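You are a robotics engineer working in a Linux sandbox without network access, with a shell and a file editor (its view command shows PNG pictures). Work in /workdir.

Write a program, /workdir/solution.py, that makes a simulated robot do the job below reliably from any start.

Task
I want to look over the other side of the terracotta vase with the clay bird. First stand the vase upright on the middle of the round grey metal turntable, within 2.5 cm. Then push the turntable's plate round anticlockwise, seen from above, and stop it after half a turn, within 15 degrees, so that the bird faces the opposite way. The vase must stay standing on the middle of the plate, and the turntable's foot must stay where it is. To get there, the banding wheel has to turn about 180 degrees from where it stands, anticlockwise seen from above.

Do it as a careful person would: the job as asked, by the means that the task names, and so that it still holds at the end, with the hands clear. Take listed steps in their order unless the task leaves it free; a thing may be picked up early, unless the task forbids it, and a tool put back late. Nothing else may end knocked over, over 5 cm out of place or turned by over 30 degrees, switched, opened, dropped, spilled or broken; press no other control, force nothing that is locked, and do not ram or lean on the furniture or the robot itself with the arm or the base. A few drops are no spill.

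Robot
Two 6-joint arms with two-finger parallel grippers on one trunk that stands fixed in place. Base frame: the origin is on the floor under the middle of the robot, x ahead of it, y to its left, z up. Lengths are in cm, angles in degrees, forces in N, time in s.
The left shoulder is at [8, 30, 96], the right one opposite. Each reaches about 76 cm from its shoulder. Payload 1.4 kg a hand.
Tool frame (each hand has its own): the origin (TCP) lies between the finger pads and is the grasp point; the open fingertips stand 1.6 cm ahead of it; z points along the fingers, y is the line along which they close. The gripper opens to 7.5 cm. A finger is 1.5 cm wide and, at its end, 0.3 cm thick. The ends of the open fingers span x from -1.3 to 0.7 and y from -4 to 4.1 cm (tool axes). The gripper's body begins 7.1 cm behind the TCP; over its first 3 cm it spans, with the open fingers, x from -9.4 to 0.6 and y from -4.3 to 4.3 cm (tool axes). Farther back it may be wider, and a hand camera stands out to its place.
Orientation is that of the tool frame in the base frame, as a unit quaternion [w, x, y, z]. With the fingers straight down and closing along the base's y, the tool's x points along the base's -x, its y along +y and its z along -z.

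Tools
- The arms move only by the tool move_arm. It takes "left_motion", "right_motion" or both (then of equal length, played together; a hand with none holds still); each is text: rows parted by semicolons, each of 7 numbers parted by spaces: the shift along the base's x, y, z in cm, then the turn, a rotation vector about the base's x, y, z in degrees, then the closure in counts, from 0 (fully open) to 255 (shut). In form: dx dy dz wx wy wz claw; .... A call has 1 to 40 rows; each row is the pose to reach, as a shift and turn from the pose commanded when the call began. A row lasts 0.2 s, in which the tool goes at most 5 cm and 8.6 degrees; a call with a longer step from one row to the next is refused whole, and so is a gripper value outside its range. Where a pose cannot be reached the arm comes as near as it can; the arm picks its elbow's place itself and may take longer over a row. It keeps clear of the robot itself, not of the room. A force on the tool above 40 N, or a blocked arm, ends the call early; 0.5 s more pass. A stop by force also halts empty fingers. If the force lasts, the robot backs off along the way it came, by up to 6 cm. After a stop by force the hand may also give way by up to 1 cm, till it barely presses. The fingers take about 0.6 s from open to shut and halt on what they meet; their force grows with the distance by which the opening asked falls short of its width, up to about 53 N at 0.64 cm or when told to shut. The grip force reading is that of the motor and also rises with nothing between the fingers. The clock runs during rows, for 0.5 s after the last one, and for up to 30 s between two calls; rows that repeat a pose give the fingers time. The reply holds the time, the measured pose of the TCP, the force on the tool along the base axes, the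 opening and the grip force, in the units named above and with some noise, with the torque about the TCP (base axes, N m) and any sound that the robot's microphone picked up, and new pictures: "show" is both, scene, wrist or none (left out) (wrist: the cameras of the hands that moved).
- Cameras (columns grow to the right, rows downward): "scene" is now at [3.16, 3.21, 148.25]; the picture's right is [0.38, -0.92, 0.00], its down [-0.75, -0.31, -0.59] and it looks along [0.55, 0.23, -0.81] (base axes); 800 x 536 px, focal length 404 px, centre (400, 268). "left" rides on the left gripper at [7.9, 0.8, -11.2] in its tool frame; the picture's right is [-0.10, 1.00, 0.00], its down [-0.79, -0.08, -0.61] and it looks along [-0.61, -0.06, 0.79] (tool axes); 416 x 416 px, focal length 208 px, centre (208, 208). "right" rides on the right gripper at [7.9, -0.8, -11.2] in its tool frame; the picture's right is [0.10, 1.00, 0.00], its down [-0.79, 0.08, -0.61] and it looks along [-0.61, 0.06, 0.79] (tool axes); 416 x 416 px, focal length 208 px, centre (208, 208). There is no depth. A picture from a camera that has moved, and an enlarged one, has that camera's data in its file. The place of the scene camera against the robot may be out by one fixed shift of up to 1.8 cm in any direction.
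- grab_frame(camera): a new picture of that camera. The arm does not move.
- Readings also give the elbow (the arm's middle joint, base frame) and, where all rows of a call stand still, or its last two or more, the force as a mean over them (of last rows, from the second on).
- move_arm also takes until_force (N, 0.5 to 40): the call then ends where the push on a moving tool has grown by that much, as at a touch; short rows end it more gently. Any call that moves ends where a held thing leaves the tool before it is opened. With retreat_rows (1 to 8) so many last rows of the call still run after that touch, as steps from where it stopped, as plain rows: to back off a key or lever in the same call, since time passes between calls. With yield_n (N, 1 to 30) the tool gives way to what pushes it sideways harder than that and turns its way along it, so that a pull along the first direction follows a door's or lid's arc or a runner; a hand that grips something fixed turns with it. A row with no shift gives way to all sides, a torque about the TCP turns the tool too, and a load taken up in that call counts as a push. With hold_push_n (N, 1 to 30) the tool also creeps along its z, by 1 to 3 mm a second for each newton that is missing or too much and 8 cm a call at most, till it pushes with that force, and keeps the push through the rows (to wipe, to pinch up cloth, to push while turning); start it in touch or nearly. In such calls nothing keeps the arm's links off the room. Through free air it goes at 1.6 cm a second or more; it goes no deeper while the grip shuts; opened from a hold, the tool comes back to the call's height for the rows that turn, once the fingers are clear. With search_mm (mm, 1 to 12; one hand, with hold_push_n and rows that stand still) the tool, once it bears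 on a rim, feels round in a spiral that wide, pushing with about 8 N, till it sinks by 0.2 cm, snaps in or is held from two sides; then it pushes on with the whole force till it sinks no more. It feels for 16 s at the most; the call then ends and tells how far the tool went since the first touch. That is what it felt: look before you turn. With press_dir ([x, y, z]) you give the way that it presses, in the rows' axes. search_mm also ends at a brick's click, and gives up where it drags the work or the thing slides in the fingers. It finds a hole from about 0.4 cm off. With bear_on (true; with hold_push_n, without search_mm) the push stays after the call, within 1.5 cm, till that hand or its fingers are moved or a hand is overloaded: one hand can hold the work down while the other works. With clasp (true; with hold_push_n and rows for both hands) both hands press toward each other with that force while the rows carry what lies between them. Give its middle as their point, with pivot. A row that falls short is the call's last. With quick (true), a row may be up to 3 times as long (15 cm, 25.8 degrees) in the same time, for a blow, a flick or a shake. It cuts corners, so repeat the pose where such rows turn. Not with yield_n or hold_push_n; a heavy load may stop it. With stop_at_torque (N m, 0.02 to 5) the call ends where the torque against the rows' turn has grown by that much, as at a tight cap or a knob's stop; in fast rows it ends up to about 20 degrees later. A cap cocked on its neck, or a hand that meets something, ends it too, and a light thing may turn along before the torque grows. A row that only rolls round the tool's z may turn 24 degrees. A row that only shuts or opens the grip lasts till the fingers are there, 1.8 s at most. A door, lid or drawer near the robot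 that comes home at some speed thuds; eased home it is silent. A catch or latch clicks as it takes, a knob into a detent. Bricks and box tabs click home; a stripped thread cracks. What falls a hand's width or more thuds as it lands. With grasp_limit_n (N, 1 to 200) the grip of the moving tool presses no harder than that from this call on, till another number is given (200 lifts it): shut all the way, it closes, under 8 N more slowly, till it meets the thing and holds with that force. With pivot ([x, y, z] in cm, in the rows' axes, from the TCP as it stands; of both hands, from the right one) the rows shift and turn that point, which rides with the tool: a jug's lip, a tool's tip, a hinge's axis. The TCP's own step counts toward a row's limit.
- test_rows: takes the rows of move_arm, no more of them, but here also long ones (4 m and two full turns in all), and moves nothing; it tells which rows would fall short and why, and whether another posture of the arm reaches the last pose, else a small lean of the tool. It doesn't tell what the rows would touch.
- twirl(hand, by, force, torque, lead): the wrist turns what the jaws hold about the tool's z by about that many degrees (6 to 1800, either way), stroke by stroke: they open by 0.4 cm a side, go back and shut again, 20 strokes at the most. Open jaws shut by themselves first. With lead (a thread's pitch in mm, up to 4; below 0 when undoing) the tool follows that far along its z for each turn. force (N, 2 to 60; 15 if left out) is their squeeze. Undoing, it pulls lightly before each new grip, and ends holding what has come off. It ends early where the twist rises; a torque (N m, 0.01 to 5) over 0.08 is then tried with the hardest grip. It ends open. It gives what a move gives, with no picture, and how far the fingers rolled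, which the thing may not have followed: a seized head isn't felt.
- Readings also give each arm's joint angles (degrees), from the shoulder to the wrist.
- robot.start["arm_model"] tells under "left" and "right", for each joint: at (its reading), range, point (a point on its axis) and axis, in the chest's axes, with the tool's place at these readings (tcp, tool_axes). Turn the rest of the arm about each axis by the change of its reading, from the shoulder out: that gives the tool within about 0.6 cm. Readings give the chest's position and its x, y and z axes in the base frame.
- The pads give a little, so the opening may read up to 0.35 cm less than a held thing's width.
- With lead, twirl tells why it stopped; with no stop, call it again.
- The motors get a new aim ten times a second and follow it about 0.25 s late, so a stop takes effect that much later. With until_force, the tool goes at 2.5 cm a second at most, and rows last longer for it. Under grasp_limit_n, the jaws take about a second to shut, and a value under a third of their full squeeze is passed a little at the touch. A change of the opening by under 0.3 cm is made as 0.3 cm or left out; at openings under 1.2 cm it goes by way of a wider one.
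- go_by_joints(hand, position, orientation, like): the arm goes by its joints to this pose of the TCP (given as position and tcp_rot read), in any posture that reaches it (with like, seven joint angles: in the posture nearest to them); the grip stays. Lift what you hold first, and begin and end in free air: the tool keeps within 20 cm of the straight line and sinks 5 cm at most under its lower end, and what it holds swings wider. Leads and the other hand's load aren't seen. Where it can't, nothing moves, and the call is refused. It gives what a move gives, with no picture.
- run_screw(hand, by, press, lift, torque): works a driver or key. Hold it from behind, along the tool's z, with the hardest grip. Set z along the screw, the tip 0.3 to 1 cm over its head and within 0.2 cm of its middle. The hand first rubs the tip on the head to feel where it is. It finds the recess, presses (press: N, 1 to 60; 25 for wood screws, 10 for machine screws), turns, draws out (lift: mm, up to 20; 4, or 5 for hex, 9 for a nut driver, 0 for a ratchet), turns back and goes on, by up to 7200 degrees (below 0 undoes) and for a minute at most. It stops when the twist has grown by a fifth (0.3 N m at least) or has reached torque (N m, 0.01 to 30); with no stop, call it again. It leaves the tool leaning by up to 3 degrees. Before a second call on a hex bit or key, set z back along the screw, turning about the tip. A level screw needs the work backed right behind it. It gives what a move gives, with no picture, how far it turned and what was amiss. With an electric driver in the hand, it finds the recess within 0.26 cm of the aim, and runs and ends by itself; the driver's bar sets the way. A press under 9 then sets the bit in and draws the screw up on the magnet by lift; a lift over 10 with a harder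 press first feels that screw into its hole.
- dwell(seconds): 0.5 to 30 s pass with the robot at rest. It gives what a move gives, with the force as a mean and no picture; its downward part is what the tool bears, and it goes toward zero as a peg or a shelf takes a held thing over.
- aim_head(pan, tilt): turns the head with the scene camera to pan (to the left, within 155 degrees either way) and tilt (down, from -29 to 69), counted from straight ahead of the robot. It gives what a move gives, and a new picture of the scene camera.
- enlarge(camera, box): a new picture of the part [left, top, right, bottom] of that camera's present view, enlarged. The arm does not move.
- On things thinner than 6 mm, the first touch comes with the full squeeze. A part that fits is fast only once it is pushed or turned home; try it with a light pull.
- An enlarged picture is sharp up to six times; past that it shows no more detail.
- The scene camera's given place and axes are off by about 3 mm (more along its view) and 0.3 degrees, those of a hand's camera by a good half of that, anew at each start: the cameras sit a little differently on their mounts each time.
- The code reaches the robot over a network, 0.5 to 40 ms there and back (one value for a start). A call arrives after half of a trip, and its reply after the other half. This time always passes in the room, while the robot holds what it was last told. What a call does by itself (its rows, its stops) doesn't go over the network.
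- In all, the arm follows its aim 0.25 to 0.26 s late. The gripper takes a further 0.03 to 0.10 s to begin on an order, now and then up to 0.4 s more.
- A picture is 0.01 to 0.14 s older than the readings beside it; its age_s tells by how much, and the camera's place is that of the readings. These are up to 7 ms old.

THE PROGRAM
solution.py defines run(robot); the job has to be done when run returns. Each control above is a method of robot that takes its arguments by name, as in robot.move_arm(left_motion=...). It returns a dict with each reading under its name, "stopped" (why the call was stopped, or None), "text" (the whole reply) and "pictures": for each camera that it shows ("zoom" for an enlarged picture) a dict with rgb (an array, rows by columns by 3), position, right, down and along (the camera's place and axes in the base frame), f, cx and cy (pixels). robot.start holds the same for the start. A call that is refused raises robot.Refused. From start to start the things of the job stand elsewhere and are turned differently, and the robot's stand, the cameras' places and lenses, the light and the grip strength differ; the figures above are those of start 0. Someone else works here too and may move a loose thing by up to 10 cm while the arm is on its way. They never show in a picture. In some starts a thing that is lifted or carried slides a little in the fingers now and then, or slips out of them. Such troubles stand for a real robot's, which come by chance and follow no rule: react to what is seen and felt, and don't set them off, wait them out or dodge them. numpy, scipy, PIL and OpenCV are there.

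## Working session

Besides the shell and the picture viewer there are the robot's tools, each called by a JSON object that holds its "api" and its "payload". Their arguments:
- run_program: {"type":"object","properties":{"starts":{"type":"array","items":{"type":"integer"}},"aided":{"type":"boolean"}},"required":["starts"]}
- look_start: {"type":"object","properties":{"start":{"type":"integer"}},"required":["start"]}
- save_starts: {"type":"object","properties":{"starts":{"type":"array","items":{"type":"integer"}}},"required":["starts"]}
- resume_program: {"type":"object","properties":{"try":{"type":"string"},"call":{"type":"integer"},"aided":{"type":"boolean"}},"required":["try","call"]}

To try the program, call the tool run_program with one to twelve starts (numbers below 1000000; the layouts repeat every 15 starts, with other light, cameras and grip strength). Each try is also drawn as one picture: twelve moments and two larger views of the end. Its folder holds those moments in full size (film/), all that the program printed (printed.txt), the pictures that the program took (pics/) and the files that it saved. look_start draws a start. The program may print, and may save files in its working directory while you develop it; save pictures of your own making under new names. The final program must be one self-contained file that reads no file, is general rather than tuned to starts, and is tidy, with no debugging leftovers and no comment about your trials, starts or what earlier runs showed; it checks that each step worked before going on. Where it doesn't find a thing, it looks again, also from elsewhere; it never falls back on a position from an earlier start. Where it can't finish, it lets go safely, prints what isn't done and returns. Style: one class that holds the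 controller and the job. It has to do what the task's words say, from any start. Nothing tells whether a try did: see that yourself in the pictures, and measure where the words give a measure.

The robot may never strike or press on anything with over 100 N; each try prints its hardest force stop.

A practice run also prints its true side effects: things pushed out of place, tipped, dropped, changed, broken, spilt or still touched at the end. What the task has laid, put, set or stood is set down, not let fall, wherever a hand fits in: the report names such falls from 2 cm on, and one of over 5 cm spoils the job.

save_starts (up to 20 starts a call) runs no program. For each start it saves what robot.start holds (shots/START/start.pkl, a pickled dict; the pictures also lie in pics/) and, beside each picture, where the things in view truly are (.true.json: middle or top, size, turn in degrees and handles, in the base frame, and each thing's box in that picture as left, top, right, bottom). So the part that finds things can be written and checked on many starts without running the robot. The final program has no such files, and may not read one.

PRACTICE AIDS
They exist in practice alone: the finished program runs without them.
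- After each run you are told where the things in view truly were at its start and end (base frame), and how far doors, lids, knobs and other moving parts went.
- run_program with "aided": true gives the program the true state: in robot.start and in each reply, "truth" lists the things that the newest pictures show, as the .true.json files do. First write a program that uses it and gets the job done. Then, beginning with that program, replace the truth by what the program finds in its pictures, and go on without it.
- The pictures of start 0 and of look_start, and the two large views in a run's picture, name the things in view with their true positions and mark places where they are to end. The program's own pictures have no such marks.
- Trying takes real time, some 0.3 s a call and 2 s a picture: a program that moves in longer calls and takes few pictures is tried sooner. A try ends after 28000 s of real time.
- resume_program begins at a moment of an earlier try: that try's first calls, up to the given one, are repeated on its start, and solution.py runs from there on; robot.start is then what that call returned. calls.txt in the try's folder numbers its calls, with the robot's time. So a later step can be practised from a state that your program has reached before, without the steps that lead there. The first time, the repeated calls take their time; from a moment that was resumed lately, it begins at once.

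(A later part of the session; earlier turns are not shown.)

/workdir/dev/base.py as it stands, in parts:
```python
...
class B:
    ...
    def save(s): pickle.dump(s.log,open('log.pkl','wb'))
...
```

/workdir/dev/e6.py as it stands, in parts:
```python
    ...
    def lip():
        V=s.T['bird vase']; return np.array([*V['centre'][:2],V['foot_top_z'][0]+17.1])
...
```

View /tmp/v.png

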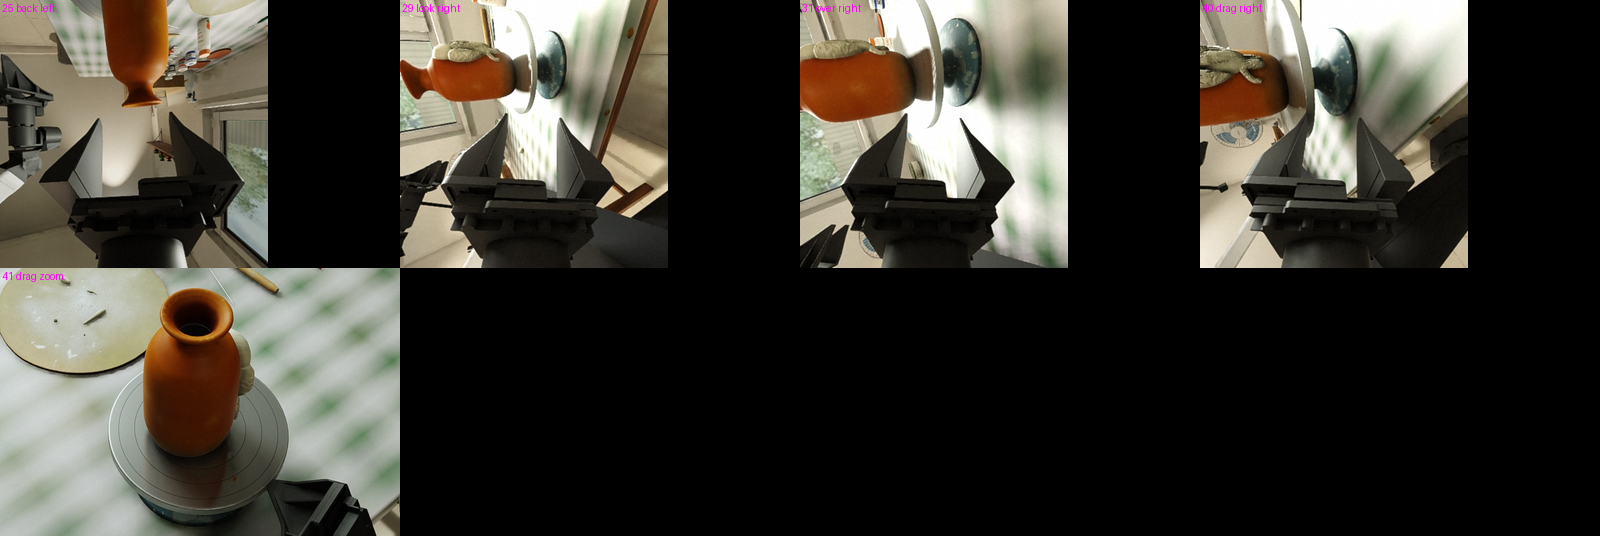

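```bash
cd /workdir; mkdir -p src; cat > src/a_head.py <<'E'
"""Stand the bird vase on the banding wheel and push the wheel's plate half a turn round.

Lengths are in cm, angles in degrees and forces in N. The scene camera finds the vase, the
plate and the plate's turn. The arms are soft and their readings rough, so each hand goes the
last of its way by its own camera, and the sag under a load is allowed for in the commands.
"""
import cv2
import numpy as np
from scipy.interpolate import CubicSpline
from scipy.spatial.transform import Rotation

UP = np.array([0.0, 0.0, 1.0])

# The vase: (radius, height) along its outline, from under the foot to the top of the lip.
VASE_PROFILE = np.array([
    (2.30, 0.00), (2.70, 0.08), (3.15, 0.50), (3.55, 1.10), (3.95, 2.00), (4.22, 3.20),
    (4.33, 5.00), (4.35, 7.00), (4.32, 9.00), (4.22, 11.00), (4.05, 12.00), (3.65, 12.90),
    (2.93, 13.65), (2.15, 14.30), (1.82, 15.00), (1.80, 15.70), (2.15, 16.35), (2.70, 16.80),
    (2.97, 17.02), (3.00, 17.20), (2.90, 17.35), (2.70, 17.40)])
LIP_HEIGHT = 17.1

# The wheel: the rings cut into its plate, and the two spots of paint that show its turn.
PLATE_HEIGHT = 8.25
PLATE_RADIUS = 9.0
RING_RADII = np.array([1.6, 3.2, 4.8, 6.4, 8.0])
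BLUE_RADIUS, ORANGE_RADIUS, ORANGE_LEAD = 5.4, 6.65, -137.0


E
cat > src/b_vision.py <<'E'
def heading(degrees):
    """Level unit vectors at these bearings."""
    angle = np.radians(degrees)
    return np.stack([np.cos(angle), np.sin(angle), np.zeros_like(angle)], axis=-1)


def bearing(vector):
    return np.degrees(np.arctan2(vector[1], vector[0]))


def wrap(degrees):
    return (degrees + 180.0) % 360.0 - 180.0


def length(vector):
    return np.linalg.norm(vector, axis=-1)


def unit(vector):
    return vector / length(vector)[..., None]


def level(vector):
    return vector * (1.0 - UP)


def lean(axis):
    """How far an axis stands off the vertical."""
    return np.degrees(np.arccos(np.clip(axis[2], -1.0, 1.0)))


def project(picture, points):
    """Columns and rows of points in a picture; those behind the camera fall far outside it."""
    offset = points - picture["position"]
    scale = picture["f"] / np.maximum(offset @ picture["along"], 1e-3)
    return (picture["cx"] - 0.5 + scale * (offset @ picture["right"]),
            picture["cy"] - 0.5 + scale * (offset @ picture["down"]))


def sample(picture, image, points):
    """The image's values at a table (n, m, 3) of points, NaN outside the picture."""
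    columns, rows = (np.clip(a, -9, 9999).astype(np.float32) for a in project(picture, points))
    return cv2.remap(image, columns, rows, cv2.INTER_LINEAR, borderValue=(np.nan,) * 3)


def blur(image, sigma):
    return cv2.GaussianBlur(image.astype(np.float32), (0, 0), sigma)


def dark_lines(picture):
    """How much darker each pixel is than its close surroundings."""
    grey = np.log(picture["rgb"].mean(axis=2) + 10.0)
    return blur(grey, 1.8) - blur(grey, 0.7)


def search_rings(picture, around, span):
    """The place within span of a point that looks most like the middle of the plate's rings."""
    eye = picture["position"]
    cell = max(0.1, 0.7 * length(around - eye) / picture["f"])
    ticks = np.arange(-span - PLATE_RADIUS, span + PLATE_RADIUS, cell)
    grid = around + np.stack(np.meshgrid(ticks, ticks, [0.0]), axis=-1)[:, :, 0]
    lines = np.nan_to_num(np.tanh(sample(picture, dark_lines(picture), grid) / 0.01))
    half = int(1.2 * PLATE_RADIUS / cell)
    radius = cell * np.hypot(*np.mgrid[-half:half + 1, -half:half + 1])
    best, middle = -np.inf, None
    for scale in np.arange(0.86, 1.15, 0.1 * cell):
        miss = np.abs(radius[..., None] - scale * RING_RADII).min(axis=-1)
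        inside = radius < scale * (RING_RADII[-1] + 0.5)
        pattern = np.exp(-0.5 * (miss / cell) ** 2)
        pattern = (pattern - pattern[inside].mean()) * inside
        match = cv2.filter2D(lines, -1, pattern / np.abs(pattern).sum(),
                             borderType=cv2.BORDER_CONSTANT)
        if match.max() > best:
            best = match.max()
            middle = eye + (grid.reshape(-1, 3)[match.argmax()] - eye) / scale
    return middle


def fit_rings(picture, middle):
    """The plate's middle from its rings, and the share of the outer rings that is seen."""
    lines = dark_lines(picture)
    outward = np.tile(heading(np.arange(0.0, 360.0, 3.0)), (3, 1))
    radii = np.repeat(RING_RADII[-3:], 120)
    for width in (0.45, 0.3, 0.3):
        steps = np.linspace(-width, width, 61)
        points = middle + outward[:, None] * (radii[:, None] + steps)[..., None]
        miss = steps[np.nan_to_num(sample(picture, lines, points)).argmax(axis=1)]
        design = np.column_stack([outward[:, :2], radii])
        change = np.zeros(3)
        for spread in (0.3, 0.15, 0.08, 0.04, 0.03):
            weight = 1.0 / (1.0 + ((miss - design @ change) / spread) ** 2)
            change = np.linalg.lstsq(design * weight[:, None], miss * weight, rcond=None)[0]
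        eye = picture["position"]
        middle = eye + (middle + level(change) - eye) / (1.0 + change[2])
    return middle, np.mean(np.abs(miss - design @ change) < 0.04)


def spot_contrast(picture, tint, middle, radius, bearings):
    """By how much each point of a circle on the plate outdoes all its surroundings in a tint."""
    centres = middle + radius * heading(bearings)[:, None]
    halo = sample(picture, tint, centres + 0.5 * heading(np.arange(0.0, 360.0, 30.0)))
    contrast = sample(picture, tint, centres)[:, 0] - halo.max(axis=1)
    return np.maximum(np.nan_to_num(contrast), 0.0)


def spot_bearing(picture, middle):
    """The bearing of the blue spot from the plate's middle, told by either spot, or None."""
    red, green, blue = np.log(blur(picture["rgb"], 1.5) + 15.0).transpose(2, 0, 1)
    bearings = np.arange(0.0, 360.0, 0.5)
    score = (spot_contrast(picture, blue - red, middle, BLUE_RADIUS, bearings)
             + spot_contrast(picture, red - blue, middle, ORANGE_RADIUS, bearings + ORANGE_LEAD))
    best = bearings[score.argmax()]
    rival = score[np.abs(wrap(bearings - best)) > 8.0].max()
    return best, score.max(), rival


E
cat > dev/t_plate.py <<'E'
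import pickle,json,time
exec(open('src/a_head.py').read()+open('src/b_vision.py').read())
np.set_printoptions(precision=2,suppress=True,linewidth=200)
o=[]
for s in range(20):
    p=pickle.load(open(f'shots/{s}/start.pkl','rb'))['pictures']['scene']
    W=np.array([t for t in json.load(open(f'shots/{s}/pics/000_scene.true.json'))['things'] if 'plate' in t['name']][0]['top'])
    t=time.time(); m=search_rings(p,np.array([48,5,84.]),40); o.append(f'{s}{m-W}')
print(*o,time.time()-t)
for s in (0,1,2,4,5,6,7,9,10,11):
    L=pickle.load(open(f'runs/008_start{s}/log.pkl','rb')); o=[]
    for e in L:
        if e['tag'] in('plate','hover','placed','turned') and 'zoom' in e['pictures']:
            p=e['pictures']['zoom']; W=np.array(e['T']['banding wheel plate']['top'])
            m,sh=fit_rings(p,search_rings(p,W+[1,-2,1],6)); b,sc,rv=spot_bearing(p,m)
            if e['tag']=='plate': m0=m;b0=b; o.append(f'{m-W}')
            o.append(f"|{length(m-m0):.2f} {sh:.2f} a{wrap(b-b0-e['T']['banding wheel']['now']):.0f} {sc:.2f}/{rv:.2f}")
    print(s,*o)
E
python3 dev/t_plate.py
```

```text
0[ 0.28 -0.34  0.2 ] 1[1.32 0.23 0.11] 2[0.54 0.62 0.31] 3[-0.31  0.32  1.28] 4[ 0.93 -0.24 -0.02] 5[-0.22  0.12  1.27] 6[ 0.51 -0.69 -0.15] 7[-0.02 -0.32 -0.4 ] 8[-0.6  -0.17  1.02] 9[-0.06  0.11 -0.23] 10[ 0.9  -0.78  0.27] 11[0.55 1.24 0.12] 12[0.09 0.86 0.65] 13[-0.76 -0.08 -0.21] 14[-0.35 -0.52  0.24] 15[0.61 0.35 0.37] 16[ 0.08 -0.4  -0.25] 17[-0.31  0.17  0.79] 18[ 0.56 -0.78 -1.11] 19[ 0.55  1.1  -0.41] 0.27583956718444824
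0 [-4.42 -0.06  7.03] |0.00 0.31 a0 0.00/0.00 |0.11 0.23 a-109 0.01/0.00 |0.14 0.21 a-111 0.01/0.00 |0.38 0.19 a61 0.04/0.01 |0.29 0.21 a163 0.12/0.01 |0.53 0.18 a-127 0.01/0.00
1 [-4.15  0.57  7.31] |0.00 0.28 a0 0.00/0.00 |13.28 0.18 a54 0.03/0.02 |0.09 0.23 a-106 0.04/0.03 |0.26 0.23 a51 0.03/0.03 |0.24 0.24 a36 0.02/0.01 |0.03 0.29 a48 0.02/0.00
2 [-5.36  0.73  7.7 ] |0.00 0.24 a0 0.00/0.00 |0.06 0.24 a-170 0.03/0.02 |0.06 0.24 a-85 0.11/0.03 |0.03 0.24 a-22 0.02/0.02 |0.06 0.26 a89 0.03/0.01 |0.04 0.22 a147 0.03/0.02
4 [-3.45  0.84  7.18] |0.00 0.32 a0 0.01/0.01 |0.31 0.23 a95 0.02/0.02 |0.18 0.25 a-94 0.01/0.01 |0.21 0.31 a118 0.02/0.01 |0.08 0.28 a130 0.08/0.04 |0.19 0.24 a10 0.02/0.02
5 [-4.69 -0.09  7.73] |0.00 0.27 a0 0.01/0.00 |0.14 0.23 a121 0.01/0.00 |0.20 0.26 a-112 0.01/0.01 |0.27 0.28 a-111 0.01/0.01 |0.05 0.26 a102 0.01/0.00 |0.05 0.26 a-4 0.03/0.01
6 [-4.56  0.23  6.98] |0.00 0.27 a0 0.01/0.00 |0.07 0.21 a-178 0.07/0.05 |0.11 0.24 a-40 0.03/0.01 |0.62 0.26 a93 0.06/0.03 |0.06 0.24 a-40 0.08/0.05 |0.07 0.24 a156 0.06/0.05
7 [-4.36  0.09  6.39] |0.00 0.27 a0 0.01/0.01 |0.70 0.16 a110 0.02/0.01 |0.13 0.25 a140 0.01/0.01 |0.18 0.24 a165 0.01/0.01 |0.20 0.23 a-160 0.02/0.02 |0.08 0.27 a-44 0.05/0.04
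9 [-5.51  1.1   6.82] |0.00 0.31 a0 0.01/0.01 |0.35 0.22 a26 0.03/0.02 |0.22 0.23 a162 0.03/0.01 |0.19 0.23 a-175 0.05/0.05 |0.09 0.19 a-6 0.06/0.02 |0.32 0.24 a-54 0.05/0.03
10 [-4.1  -0.41  7.54] |0.00 0.27 a0 0.00/0.00 |0.04 0.23 a-1 0.03/0.01 |0.29 0.19 a90 0.04/0.01 |0.12 0.24 a-56 0.00/0.00 |0.06 0.24 a-3 0.03/0.03 |0.03 0.23 a117 0.01/0.00
11 [-3.76  2.25  6.98] |0.00 0.27 a0 0.00/0.00 |6.65 0.16 a180 0.06/0.03 |0.15 0.24 a-78 0.01/0.01 |0.24 0.24 a-117 0.05/0.01 |0.17 0.23 a86 0.02/0.02 |0.46 0.22 a138 0.04/0.01
```

```bash
cd /workdir && ls && cat src/a_head.py && cat src/b_vision.py && cat dev/t_plate.py
```

```text
dev
pics
runs
shots
solution.py
src
start0
"""Stand the bird vase on the banding wheel and push the wheel's plate half a turn round.

Lengths are in cm, angles in degrees and forces in N. The scene camera finds the vase, the
plate and the plate's turn. The arms are soft and their readings rough, so each hand goes the
last of its way by its own camera, and the sag under a load is allowed for in the commands.
"""
import cv2
import numpy as np
from scipy.interpolate import CubicSpline
from scipy.spatial.transform import Rotation

UP = np.array([0.0, 0.0, 1.0])

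# The vase: (radius, height) along its outline, from under the foot to the top of the lip.
VASE_PROFILE = np.array([
    (2.30, 0.00), (2.70, 0.08), (3.15, 0.50), (3.55, 1.10), (3.95, 2.00), (4.22, 3.20),
    (4.33, 5.00), (4.35, 7.00), (4.32, 9.00), (4.22, 11.00), (4.05, 12.00), (3.65, 12.90),
    (2.93, 13.65), (2.15, 14.30), (1.82, 15.00), (1.80, 15.70), (2.15, 16.35), (2.70, 16.80),
    (2.97, 17.02), (3.00, 17.20), (2.90, 17.35), (2.70, 17.40)])
LIP_HEIGHT = 17.1

# The wheel: the rings cut into its plate, and the two spots of paint that show its turn.
PLATE_HEIGHT = 8.25
PLATE_RADIUS = 9.0
RING_RADII = np.array([1.6, 3.2, 4.8, 6.4, 8.0])
BLUE_RADIUS, ORANGE_RADIUS, ORANGE_LEAD = 5.4, 6.65, -137.0


def heading(degrees):
    """Level unit vectors at these bearings."""
    angle = np.radians(degrees)
    return np.stack([np.cos(angle), np.sin(angle), np.zeros_like(angle)], axis=-1)


def bearing(vector):
    return np.degrees(np.arctan2(vector[1], vector[0]))


def wrap(degrees):
    return (degrees + 180.0) % 360.0 - 180.0


def length(vector):
    return np.linalg.norm(vector, axis=-1)


def unit(vector):
    return vector / length(vector)[..., None]


def level(vector):
    return vector * (1.0 - UP)


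def lean(axis):
    """How far an axis stands off the vertical."""
    return np.degrees(np.arccos(np.clip(axis[2], -1.0, 1.0)))


def project(picture, points):
    """Columns and rows of points in a picture; those behind the camera fall far outside it."""
    offset = points - picture["position"]
    scale = picture["f"] / np.maximum(offset @ picture["along"], 1e-3)
    return (picture["cx"] - 0.5 + scale * (offset @ picture["right"]),
            picture["cy"] - 0.5 + scale * (offset @ picture["down"]))


def sample(picture, image, points):
    """The image's values at a table (n, m, 3) of points, NaN outside the picture."""
    columns, rows = (np.clip(a, -9, 9999).astype(np.float32) for a in project(picture, points))
    return cv2.remap(image, columns, rows, cv2.INTER_LINEAR, borderValue=(np.nan,) * 3)


def blur(image, sigma):
    return cv2.GaussianBlur(image.astype(np.float32), (0, 0), sigma)


def dark_lines(picture):
    """How much darker each pixel is than its close surroundings."""
    grey = np.log(picture["rgb"].mean(axis=2) + 10.0)
    return blur(grey, 1.8) - blur(grey, 0.7)


def search_rings(picture, around, span):
    """The place within span of a point that looks most like the middle of the plate's rings."""
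    eye = picture["position"]
    cell = max(0.1, 0.7 * length(around - eye) / picture["f"])
    ticks = np.arange(-span - PLATE_RADIUS, span + PLATE_RADIUS, cell)
    grid = around + np.stack(np.meshgrid(ticks, ticks, [0.0]), axis=-1)[:, :, 0]
    lines = np.nan_to_num(np.tanh(sample(picture, dark_lines(picture), grid) / 0.01))
    half = int(1.2 * PLATE_RADIUS / cell)
    radius = cell * np.hypot(*np.mgrid[-half:half + 1, -half:half + 1])
    best, middle = -np.inf, None
    for scale in np.arange(0.86, 1.15, 0.1 * cell):
        miss = np.abs(radius[..., None] - scale * RING_RADII).min(axis=-1)
        inside = radius < scale * (RING_RADII[-1] + 0.5)
        pattern = np.exp(-0.5 * (miss / cell) ** 2)
        pattern = (pattern - pattern[inside].mean()) * inside
        match = cv2.filter2D(lines, -1, pattern / np.abs(pattern).sum(),
                             borderType=cv2.BORDER_CONSTANT)
        if match.max() > best:
            best = match.max()
            middle = eye + (grid.reshape(-1, 3)[match.argmax()] - eye) / scale
    return middle


def fit_rings(picture, middle):
    """The plate's middle from its rings, and the share of the outer rings that is seen."""
    lines = dark_lines(picture)
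    outward = np.tile(heading(np.arange(0.0, 360.0, 3.0)), (3, 1))
    radii = np.repeat(RING_RADII[-3:], 120)
    for width in (0.45, 0.3, 0.3):
        steps = np.linspace(-width, width, 61)
        points = middle + outward[:, None] * (radii[:, None] + steps)[..., None]
        miss = steps[np.nan_to_num(sample(picture, lines, points)).argmax(axis=1)]
        design = np.column_stack([outward[:, :2], radii])
        change = np.zeros(3)
        for spread in (0.3, 0.15, 0.08, 0.04, 0.03):
            weight = 1.0 / (1.0 + ((miss - design @ change) / spread) ** 2)
            change = np.linalg.lstsq(design * weight[:, None], miss * weight, rcond=None)[0]
        eye = picture["position"]
        middle = eye + (middle + level(change) - eye) / (1.0 + change[2])
    return middle, np.mean(np.abs(miss - design @ change) < 0.04)


def spot_contrast(picture, tint, middle, radius, bearings):
    """By how much each point of a circle on the plate outdoes all its surroundings in a tint."""
    centres = middle + radius * heading(bearings)[:, None]
    halo = sample(picture, tint, centres + 0.5 * heading(np.arange(0.0, 360.0, 30.0)))
    contrast = sample(picture, tint, centres)[:, 0] - halo.max(axis=1)
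    return np.maximum(np.nan_to_num(contrast), 0.0)


def spot_bearing(picture, middle):
    """The bearing of the blue spot from the plate's middle, told by either spot, or None."""
    red, green, blue = np.log(blur(picture["rgb"], 1.5) + 15.0).transpose(2, 0, 1)
    bearings = np.arange(0.0, 360.0, 0.5)
    score = (spot_contrast(picture, blue - red, middle, BLUE_RADIUS, bearings)
             + spot_contrast(picture, red - blue, middle, ORANGE_RADIUS, bearings + ORANGE_LEAD))
    best = bearings[score.argmax()]
    rival = score[np.abs(wrap(bearings - best)) > 8.0].max()
    return best, score.max(), rival


import pickle,json,time
exec(open('src/a_head.py').read()+open('src/b_vision.py').read())
np.set_printoptions(precision=2,suppress=True,linewidth=200)
o=[]
for s in range(20):
    p=pickle.load(open(f'shots/{s}/start.pkl','rb'))['pictures']['scene']
    W=np.array([t for t in json.load(open(f'shots/{s}/pics/000_scene.true.json'))['things'] if 'plate' in t['name']][0]['top'])
    t=time.time(); m=search_rings(p,np.array([48,5,84.]),40); o.append(f'{s}{m-W}')
print(*o,time.time()-t)
for s in (0,1,2,4,5,6,7,9,10,11):
    L=pickle.load(open(f'runs/008_start{s}/log.pkl','rb')); o=[]
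    for e in L:
        if e['tag'] in('plate','hover','placed','turned') and 'zoom' in e['pictures']:
            p=e['pictures']['zoom']; W=np.array(e['T']['banding wheel plate']['top'])
            m,sh=fit_rings(p,search_rings(p,W+[1,-2,1],6)); b,sc,rv=spot_bearing(p,m)
            if e['tag']=='plate': m0=m;b0=b; o.append(f'{m-W}')
            o.append(f"|{length(m-m0):.2f} {sh:.2f} a{wrap(b-b0-e['T']['banding wheel']['now']):.0f} {sc:.2f}/{rv:.2f}")
    print(s,*o)
```

```bash
cd /workdir && cat dev/base.py && cat dev/kin_only.py && cat dev/e6.py && cat dev/sh.py dev/mont.py dev/ld.py
```

```text
import numpy as np, pickle
from scipy.spatial.transform import Rotation as Rot
np.set_printoptions(precision=2,suppress=True,linewidth=200)
def ori(az,pitch,roll=0):
    D=np.diag([-1.,1,-1])
    return (Rot.from_euler('z',az,degrees=True)*Rot.from_euler('y',-(90-pitch),degrees=True)).as_matrix()@D@Rot.from_euler('z',roll,degrees=True).as_matrix()
def proj(p,X):
    d=np.array(X)-p['position']; z=d@p['along']
    return np.stack([p['cx']+p['f']*(d@p['right'])/z, p['cy']+p['f']*(d@p['down'])/z],-1)
class B:
    def __init__(s,robot):
        s.robot=robot; s.last=robot.start; s.T={}; s.log=[]; s.cam={}
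        s.note(robot.start,'start')
        s.cmd={h:s.pose(h) for h in('left','right')}; s.claw={'left':0,'right':0}
    def note(s,r,tag=''):
        if 'clock' in r: s.last=r
        for t in r.get('truth',[]): s.T[t['name']]=t
        for k,v in r.get('pictures',{}).items():
            if k!='zoom': s.cam[k]=v
        s.log.append(dict(r,tag=tag,T=dict(s.T),state={k:v for k,v in s.last.items() if k not in('pictures','truth')}))
        return r
    def save(s): pickle.dump(s.log,open('log.pkl','wb'))
    def pose(s,h):
        q=s.last[h+'_tcp_rot']
        return np.array(s.last[h+'_position'],float),Rot.from_quat([*q[1:],q[0]]).as_matrix()
    def go(s,h,p=None,R=None,claw=None,step=3.,turn=6.,hold=0,tag='',**kw):
        p0,R0=s.cmd[h]; p=p0 if p is None else np.array(p,float); R=R0 if R is None else R
        w=Rot.from_matrix(R@R0.T).as_rotvec(degrees=True)
        n=int(max(1,np.ceil(np.linalg.norm(p-p0)/step),np.ceil(np.linalg.norm(w)/turn)))
        return s.path(h,[(p0+(p-p0)*t,Rot.from_rotvec(w*t,degrees=True).as_matrix()@R0) for t in [*(np.arange(1,n+1)/n)]+[1]*hold],claw,tag,**kw)
    def path(s,h,poses,claw=None,tag='',**kw):
        if claw is not None: s.claw[h]=claw
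        for i in range(0,len(poses),40):
            p0,R0=s.cmd[h]
            rows='; '.join(' '.join('%.3f'%v for v in [*(p-p0),*Rot.from_matrix(R@R0.T).as_rotvec(degrees=True)])+' %d'%s.claw[h] for p,R in poses[i:i+40])
            r=s.note(s.robot.move_arm(**{h+'_motion':rows},**kw),tag)
            s.cmd[h]=poses[i:i+40][-1]
            s.rep(h,tag)
            if r['stopped']:
                print('STOP',r['stopped']); print(r['text'].split('\n')[0:3]); s.cmd[h]=(s.pose(h)[0],s.cmd[h][1]); break
        return r
    def rep(s,h,tag=''):
        p,R=s.pose(h); r=s.last; v=s.T.get('bird vase',{}); w=s.T.get('banding wheel',{})
        print(len(s.log)-1,tag,h[0],'t',r['clock'],'p',p,'err',p-s.cmd[h][0],Rot.from_matrix(R@s.cmd[h][1].T).as_rotvec(degrees=True),'F',r[h+'_contact_force'],'gap',r[h+'_finger_gap'],r[h+'_grip_force'],'| vase',v.get('centre'),v.get('yaw'),v.get('tilt'),'wheel',w.get('now'))
    def zoom(s,X,half,cam='scene',tag=''):
        if cam!='scene': s.note(s.robot.grab_frame(camera=cam),tag)
        c=s.cam[cam]; u,v=proj(c,X); h=half*c['f']/((np.array(X)-c['position'])@c['along'])
        H,W=c['rgb'].shape[:2]
        return s.note(s.robot.enlarge(camera=cam,box=[max(0,int(u-h)),max(0,int(v-h)),min(W,int(u+h)),min(H,int(v+h))]),tag)['pictures']['zoom']
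import numpy as np, pickle
from scipy.spatial.transform import Rotation as Rot
from scipy.optimize import least_squares
class Arm:
    def __init__(s,start,side):
        m=start['arm_model'][side]
        s.idx=[i for i,a in enumerate(m['axis']) if np.linalg.norm(a)>0.5]
        s.at=np.array(m['at'])[s.idx]; s.rng=np.array(m['range'])[s.idx]
        c=np.array(start['chest position'])
        s.pt=np.array(m['point'])[s.idx]+c; s.ax=np.array(m['axis'])[s.idx]; s.ax/=np.linalg.norm(s.ax,axis=1)[:,None]
        s.tcp=np.array(m['tcp'])+c; s.R=Rot.from_matrix(np.array(m['tool_axes']).T).as_matrix()
    def fk(s,q,all=False):
        R=np.eye(3);t=np.zeros(3);P=[]
        Rs=Rot.from_rotvec(s.ax*np.radians(q-s.at)[:,None]).as_matrix()
        for r,p in zip(Rs,s.pt):
            P.append(R@p+t)
            t=t+R@(p-r@p);R=R@r
        if all: return R@s.tcp+t,R@s.R,np.array(P)
        return R@s.tcp+t,R@s.R
    def ik(s,p,R,q0=None):
        def f(q):
            a,b=s.fk(q); return np.r_[a-p,Rot.from_matrix(b@R.T).as_rotvec()*30]
        r=least_squares(f,s.at if q0 is None else q0,bounds=(s.rng[:,0],s.rng[:,1]))
        return r.x,np.linalg.norm(r.fun)
K=np.array([80,80,80,10,10,10.])
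def sag(A,p,R,F,at=None):
    q,e=A.ik(p,R)
    p0,R0=A.fk(q); J=[]
    for k in range(6):
        a,b=A.fk(q+np.eye(6)[k]*.01); J.append((a-p0)/100/np.radians(.01))
    dq=np.degrees(np.array(J)@np.array(F)/K)
    p1,R1=A.fk(q-dq)
    if e>.1: print('unreach',p,e)
    return p+p1-p0,R1@R0.T@R
import sys
def run(robot):
    out=sys.stdout; sys.stdout=open('log.txt','w')
    s=B(robot)
    try: job(s,robot)
    finally: s.save(); sys.stdout.close(); sys.stdout=out
def job(s,robot):
    A=Arm(robot.start,'left'); AR=Arm(robot.start,'right')
    def lip():
        V=s.T['bird vase']; return np.array([*V['centre'][:2],V['foot_top_z'][0]+17.1])
    wheel=lambda:np.array(s.T['banding wheel plate']['top'])
    p,R=s.pose('left')
    s.go('left',[p[0],p[1],max(p[2],101)],ori(0,65),tag='up')
    s.go('left',[33,42,106],ori(20,30),tag='park')
    s.note(robot.aim_head(pan=10,tilt=52),'over')
    N=lip(); s.zoom(N-[0,0,8],11,tag='vase'); s.zoom(wheel(),11,tag='plate')
    az=-25; R=ori(az,30); u=ori(az,0)[:,2]; z=R[:,2]
    G=lambda:lip()-R@[-1.4,0,-.8]
    s.go('left',G()-z*9+[0,0,8],R,tag='pre0',show='wrist')
    s.go('left',G()-z*9,R,tag='pre1',show='wrist')
    s.go('left',G()-z*9,R,tag='pre1b')
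    s.go('left',G()-z*4,R,step=1.5,tag='pre2',show='wrist')
    N=lip(); G=G()
    s.go('left',G,R,step=1,tag='in',hold=1,show='wrist')
    s.go('left',claw=255,hold=3,tag='shut')
    w=4.8
    def line(a,b,w0,w1,n,hold=1): return [sag(A,a+(b-a)*t,R,[0,0,-(w0+(w1-w0)*t)]) for t in [*(np.arange(1,n+1)/n)]+[1]*hold]
    s.path('left',line(G,G,0,w,6),tag='load')
    H=G+[0,0,10.5]
    s.path('left',line(G,G+[0,0,3],w,w,4),tag='lift',show='wrist')
    s.path('left',line(G+[0,0,3],H,w,w,8),tag='lift')
    H2=wheel()+[0,0,17.1+2.3]+G-N
    for k in range(3): s.path('left',line(H+(H2-H)*k/3,H+(H2-H)*(k+1)/3,w,w,7),tag='carry')
    s.note(robot.grab_frame(camera='scene'),'hover')
    W=wheel(); P=W+[0,0,17.1]+G-N
    s.path('left',line(H2,P+[0,0,2.3],w,w,4),tag='hover',show='wrist')
    s.zoom(W+[0,0,5],13,tag='hover')
    s.path('left',line(P+[0,0,2.3],P,w,w,4),tag='lower')
    s.path('left',line(P,P,w,0,8),tag='unload',show='wrist')
    s.zoom(W+[0,0,5],13,tag='unload')
    s.go('left',claw=0,hold=3,tag='open')
    s.go('left',P-z*9,R,step=1.5,tag='back',show='wrist')
    s.go('left',[33,35,108],ori(0,30),tag='park')
    s.zoom(W+[0,0,5],13,tag='placed')
    W=wheel(); a0=np.degrees(np.arctan2(W[1]+30,W[0]-6))
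    def tip(a,dz,F,r=7.2):
        R=ori(a0+a*.8,30,-90); t=W-r*ori(a0+a,0)[:,2]+[0,0,dz]
        return sag(AR,t-R@[0,-2.75,1.5],R,[0,0,F])
    s.go('right',[32,-22,92],ori(20,30,-90),claw=68)
    s.go('right',*tip(0,4,0,14),tag='look',show='wrist')
    for k,F in enumerate((2,3,4)):
        s.go('right',*tip(-30,2.5,0,11),tag='out',show='wrist' if k==0 else 'none')
        s.go('right',*tip(-30,2,0),tag='over',show='wrist')
        s.path('right',[tip(-30,z,0) for z in (1,.5,0)]+[tip(-30,0,f) for f in np.linspace(0,F,5)],tag='press',show='wrist' if k==1 else 'none')
        s.path('right',[tip(-30+b,0,F) for b in np.arange(3,61,3)],tag='drag',show='wrist' if k==1 else 'none')
        if k==1: s.zoom(W+[0,0,5],13,tag='drag')
        s.path('right',[tip(30,0,f) for f in np.linspace(F,0,5)]+[tip(30,z,0) for z in (.5,1,2)]+[tip(30,2,0,r) for r in (9,11,13)],tag='off')
        s.zoom(W+[0,0,5],13,tag='turned')
        if k<2: s.path('right',[tip(a,2,0,13) for a in np.arange(30,-31,-6)],tag='return')
    s.go('right',[32,-22,92],ori(20,30,-90))
# usage: sh.py rundir cols scale idx...   (entries of log.pkl)
import sys,pickle,os
from PIL import Image, ImageDraw
if os.path.exists('/tmp/v.png'): os.remove('/tmp/v.png')
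L=pickle.load(open(sys.argv[1]+'/log.pkl','rb')); cols,sc=int(sys.argv[2]),float(sys.argv[3])
idx=[int(a) for a in sys.argv[4:]] or range(1,len(L))
ims=[(f"{i} {L[i]['tag']} {k}",Image.fromarray(v['rgb'])) for i in idx for k,v in L[i]['pictures'].items()]
w=int(max(i.width for _,i in ims)*sc);h=int(max(i.height for _,i in ims)*sc)
M=Image.new('RGB',(w*cols,h*((len(ims)+cols-1)//cols)))
for k,(f,i) in enumerate(ims):
    s=min(w/i.width,h/i.height); i=i.resize((int(i.width*s),int(i.height*s)),Image.LANCZOS)
    ImageDraw.Draw(i).text((2,2),f,fill=(255,0,255)); M.paste(i,((k%cols)*w,(k//cols)*h))
M.save('/tmp/v.png')
import sys
from PIL import Image, ImageDraw
# usage: mont.py out cols scale files...
out,cols,sc=sys.argv[1],int(sys.argv[2]),float(sys.argv[3])
import os
if os.path.exists(out): os.remove(out)
ims=[Image.open(f).convert('RGB') for f in sys.argv[4:]]
w=int(max(i.width for i in ims)*sc);h=int(max(i.height for i in ims)*sc)
M=Image.new('RGB',(w*cols,h*((len(ims)+cols-1)//cols)))
for k,(i,f) in enumerate(zip(ims,sys.argv[4:])):
    s=min(w/i.width,h/i.height)
    i=i.resize((int(i.width*s),int(i.height*s)),Image.LANCZOS)
    ImageDraw.Draw(i).text((2,2),f[-36:],fill=(255,0,255))
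    M.paste(i,((k%cols)*w,(k//cols)*h))
M.save(out)
import json,numpy as np
from PIL import Image
def ld(f):
    c=json.load(open(f.replace('.png','.json'))); c={k:(np.array(v) if isinstance(v,list) else v) for k,v in c.items()}; c['rgb']=np.array(Image.open(f).convert('RGB')); return c
```

```bash
cd /workdir && python dev/sh.py runs/008_start1 2 0.9 3 4 5 20 27 43
```

```text
(no output)
```

View /tmp/v.png

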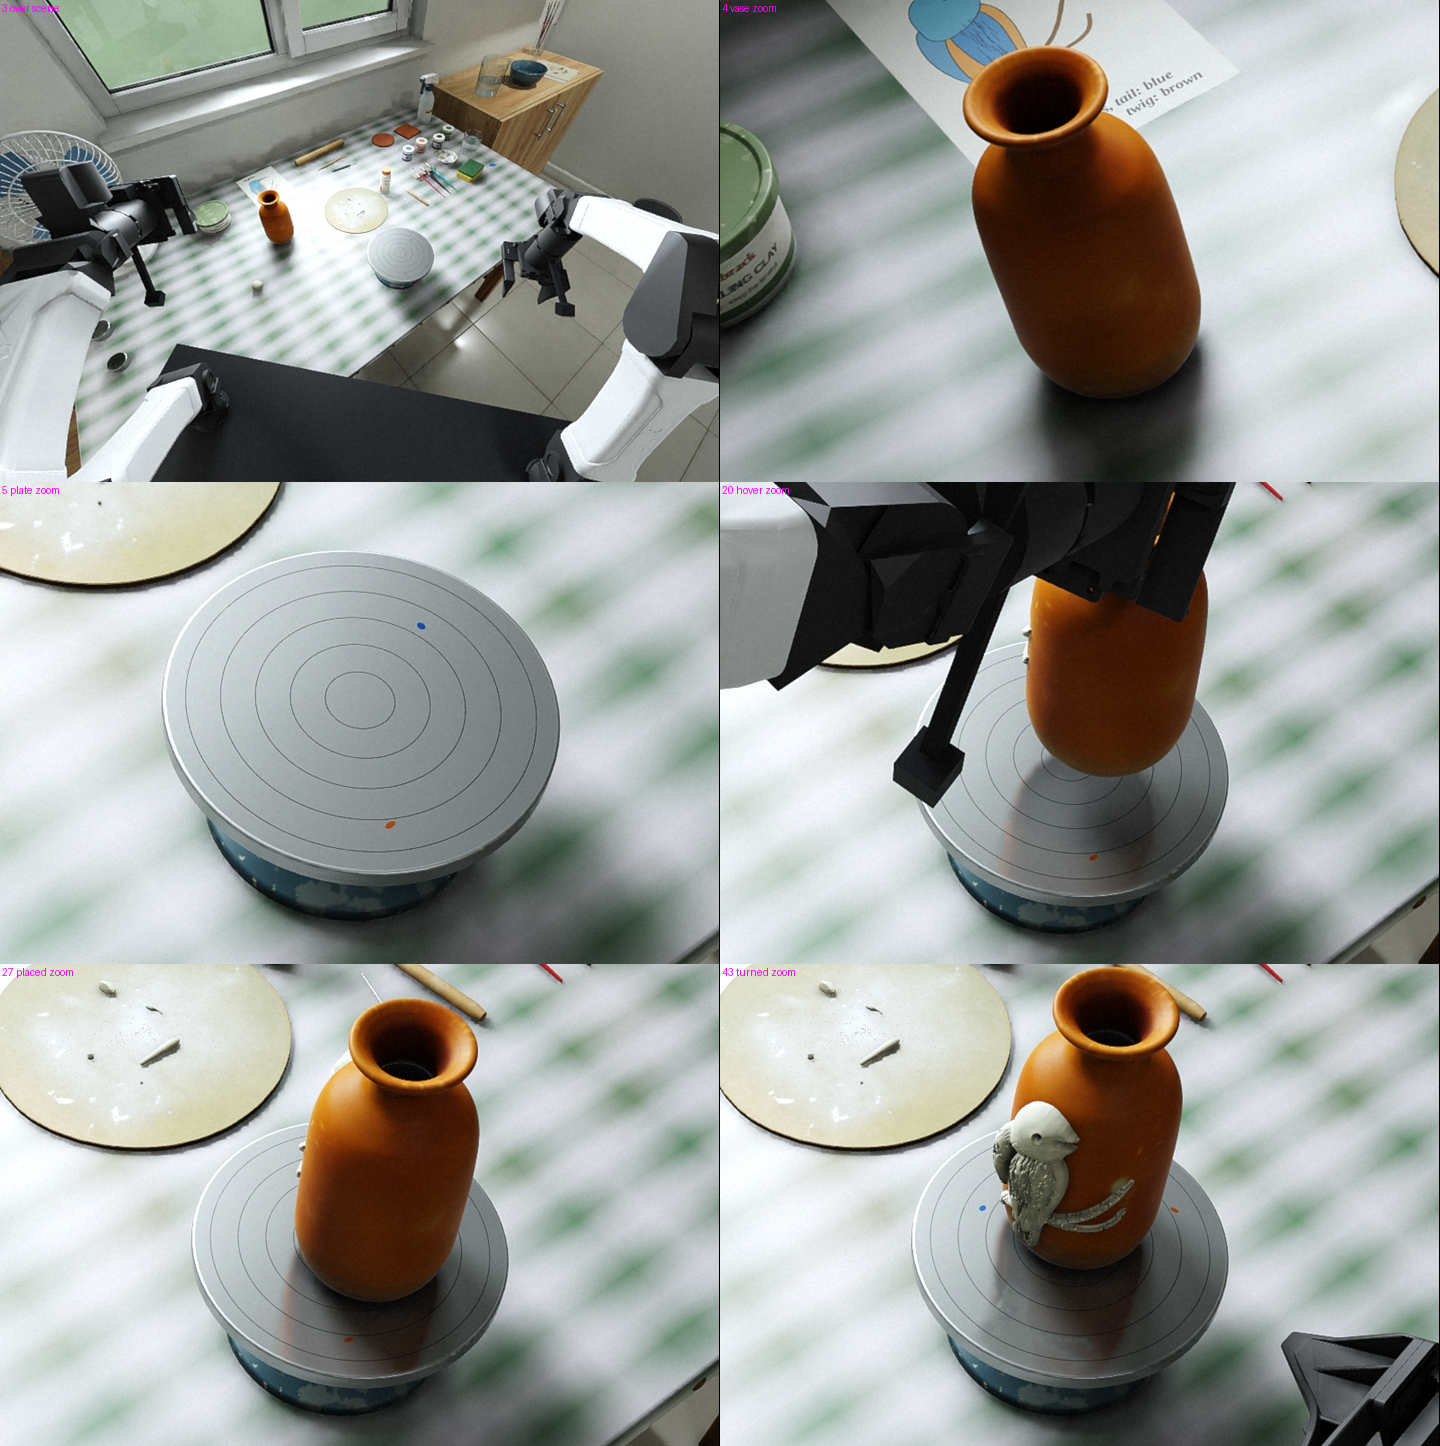

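```bash
cd /workdir && cat > dev/t_r.py <<'E'
import pickle,json,time
exec(open('src/a_head.py').read()+open('src/b_vision.py').read())
np.set_printoptions(precision=2,suppress=True,linewidth=200)
from PIL import Image
ims=[]
for s in (1,4):
    L=pickle.load(open(f'runs/008_start{s}/log.pkl','rb'))
    e=L[5]; p=e['pictures']['zoom']; W=np.array(e['T']['banding wheel plate']['top'])
    print({k:v for k,v in p.items() if k!='rgb'})
    t=np.arange(-11,11,.03)
    g=W+np.stack(np.meshgrid(t,t,[0.]),-1)[:,:,0]
    d=np.nan_to_num(sample(p,dark_lines(p),g))
    print(np.percentile(d,[1,10,50,90,99]))
    ims.append(np.clip(128+d*1500,0,255).astype('u1'))
Image.fromarray(np.hstack(ims)).save('/tmp/v.png')
E
python dev/t_r.py
```

```text
{'position': array([  3.88,   1.5 , 148.52]), 'right': array([ 0.17, -0.98,  0.  ]), 'down': array([-0.78, -0.14, -0.61]), 'along': array([ 0.61,  0.11, -0.79]), 'f': 1895.0, 'cx': 129.0, 'cy': 166.8, 'age_s': 0.029}
[-0.09 -0.02 -0.    0.01  0.13]
{'position': array([  3.89,   1.48, 148.53]), 'right': array([ 0.17, -0.98,  0.  ]), 'down': array([-0.78, -0.14, -0.62]), 'along': array([ 0.61,  0.11, -0.79]), 'f': 1769.1, 'cx': 29.1, 'cy': -38.3, 'age_s': 0.041}
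[-0.1  -0.02 -0.    0.01  0.13]
```

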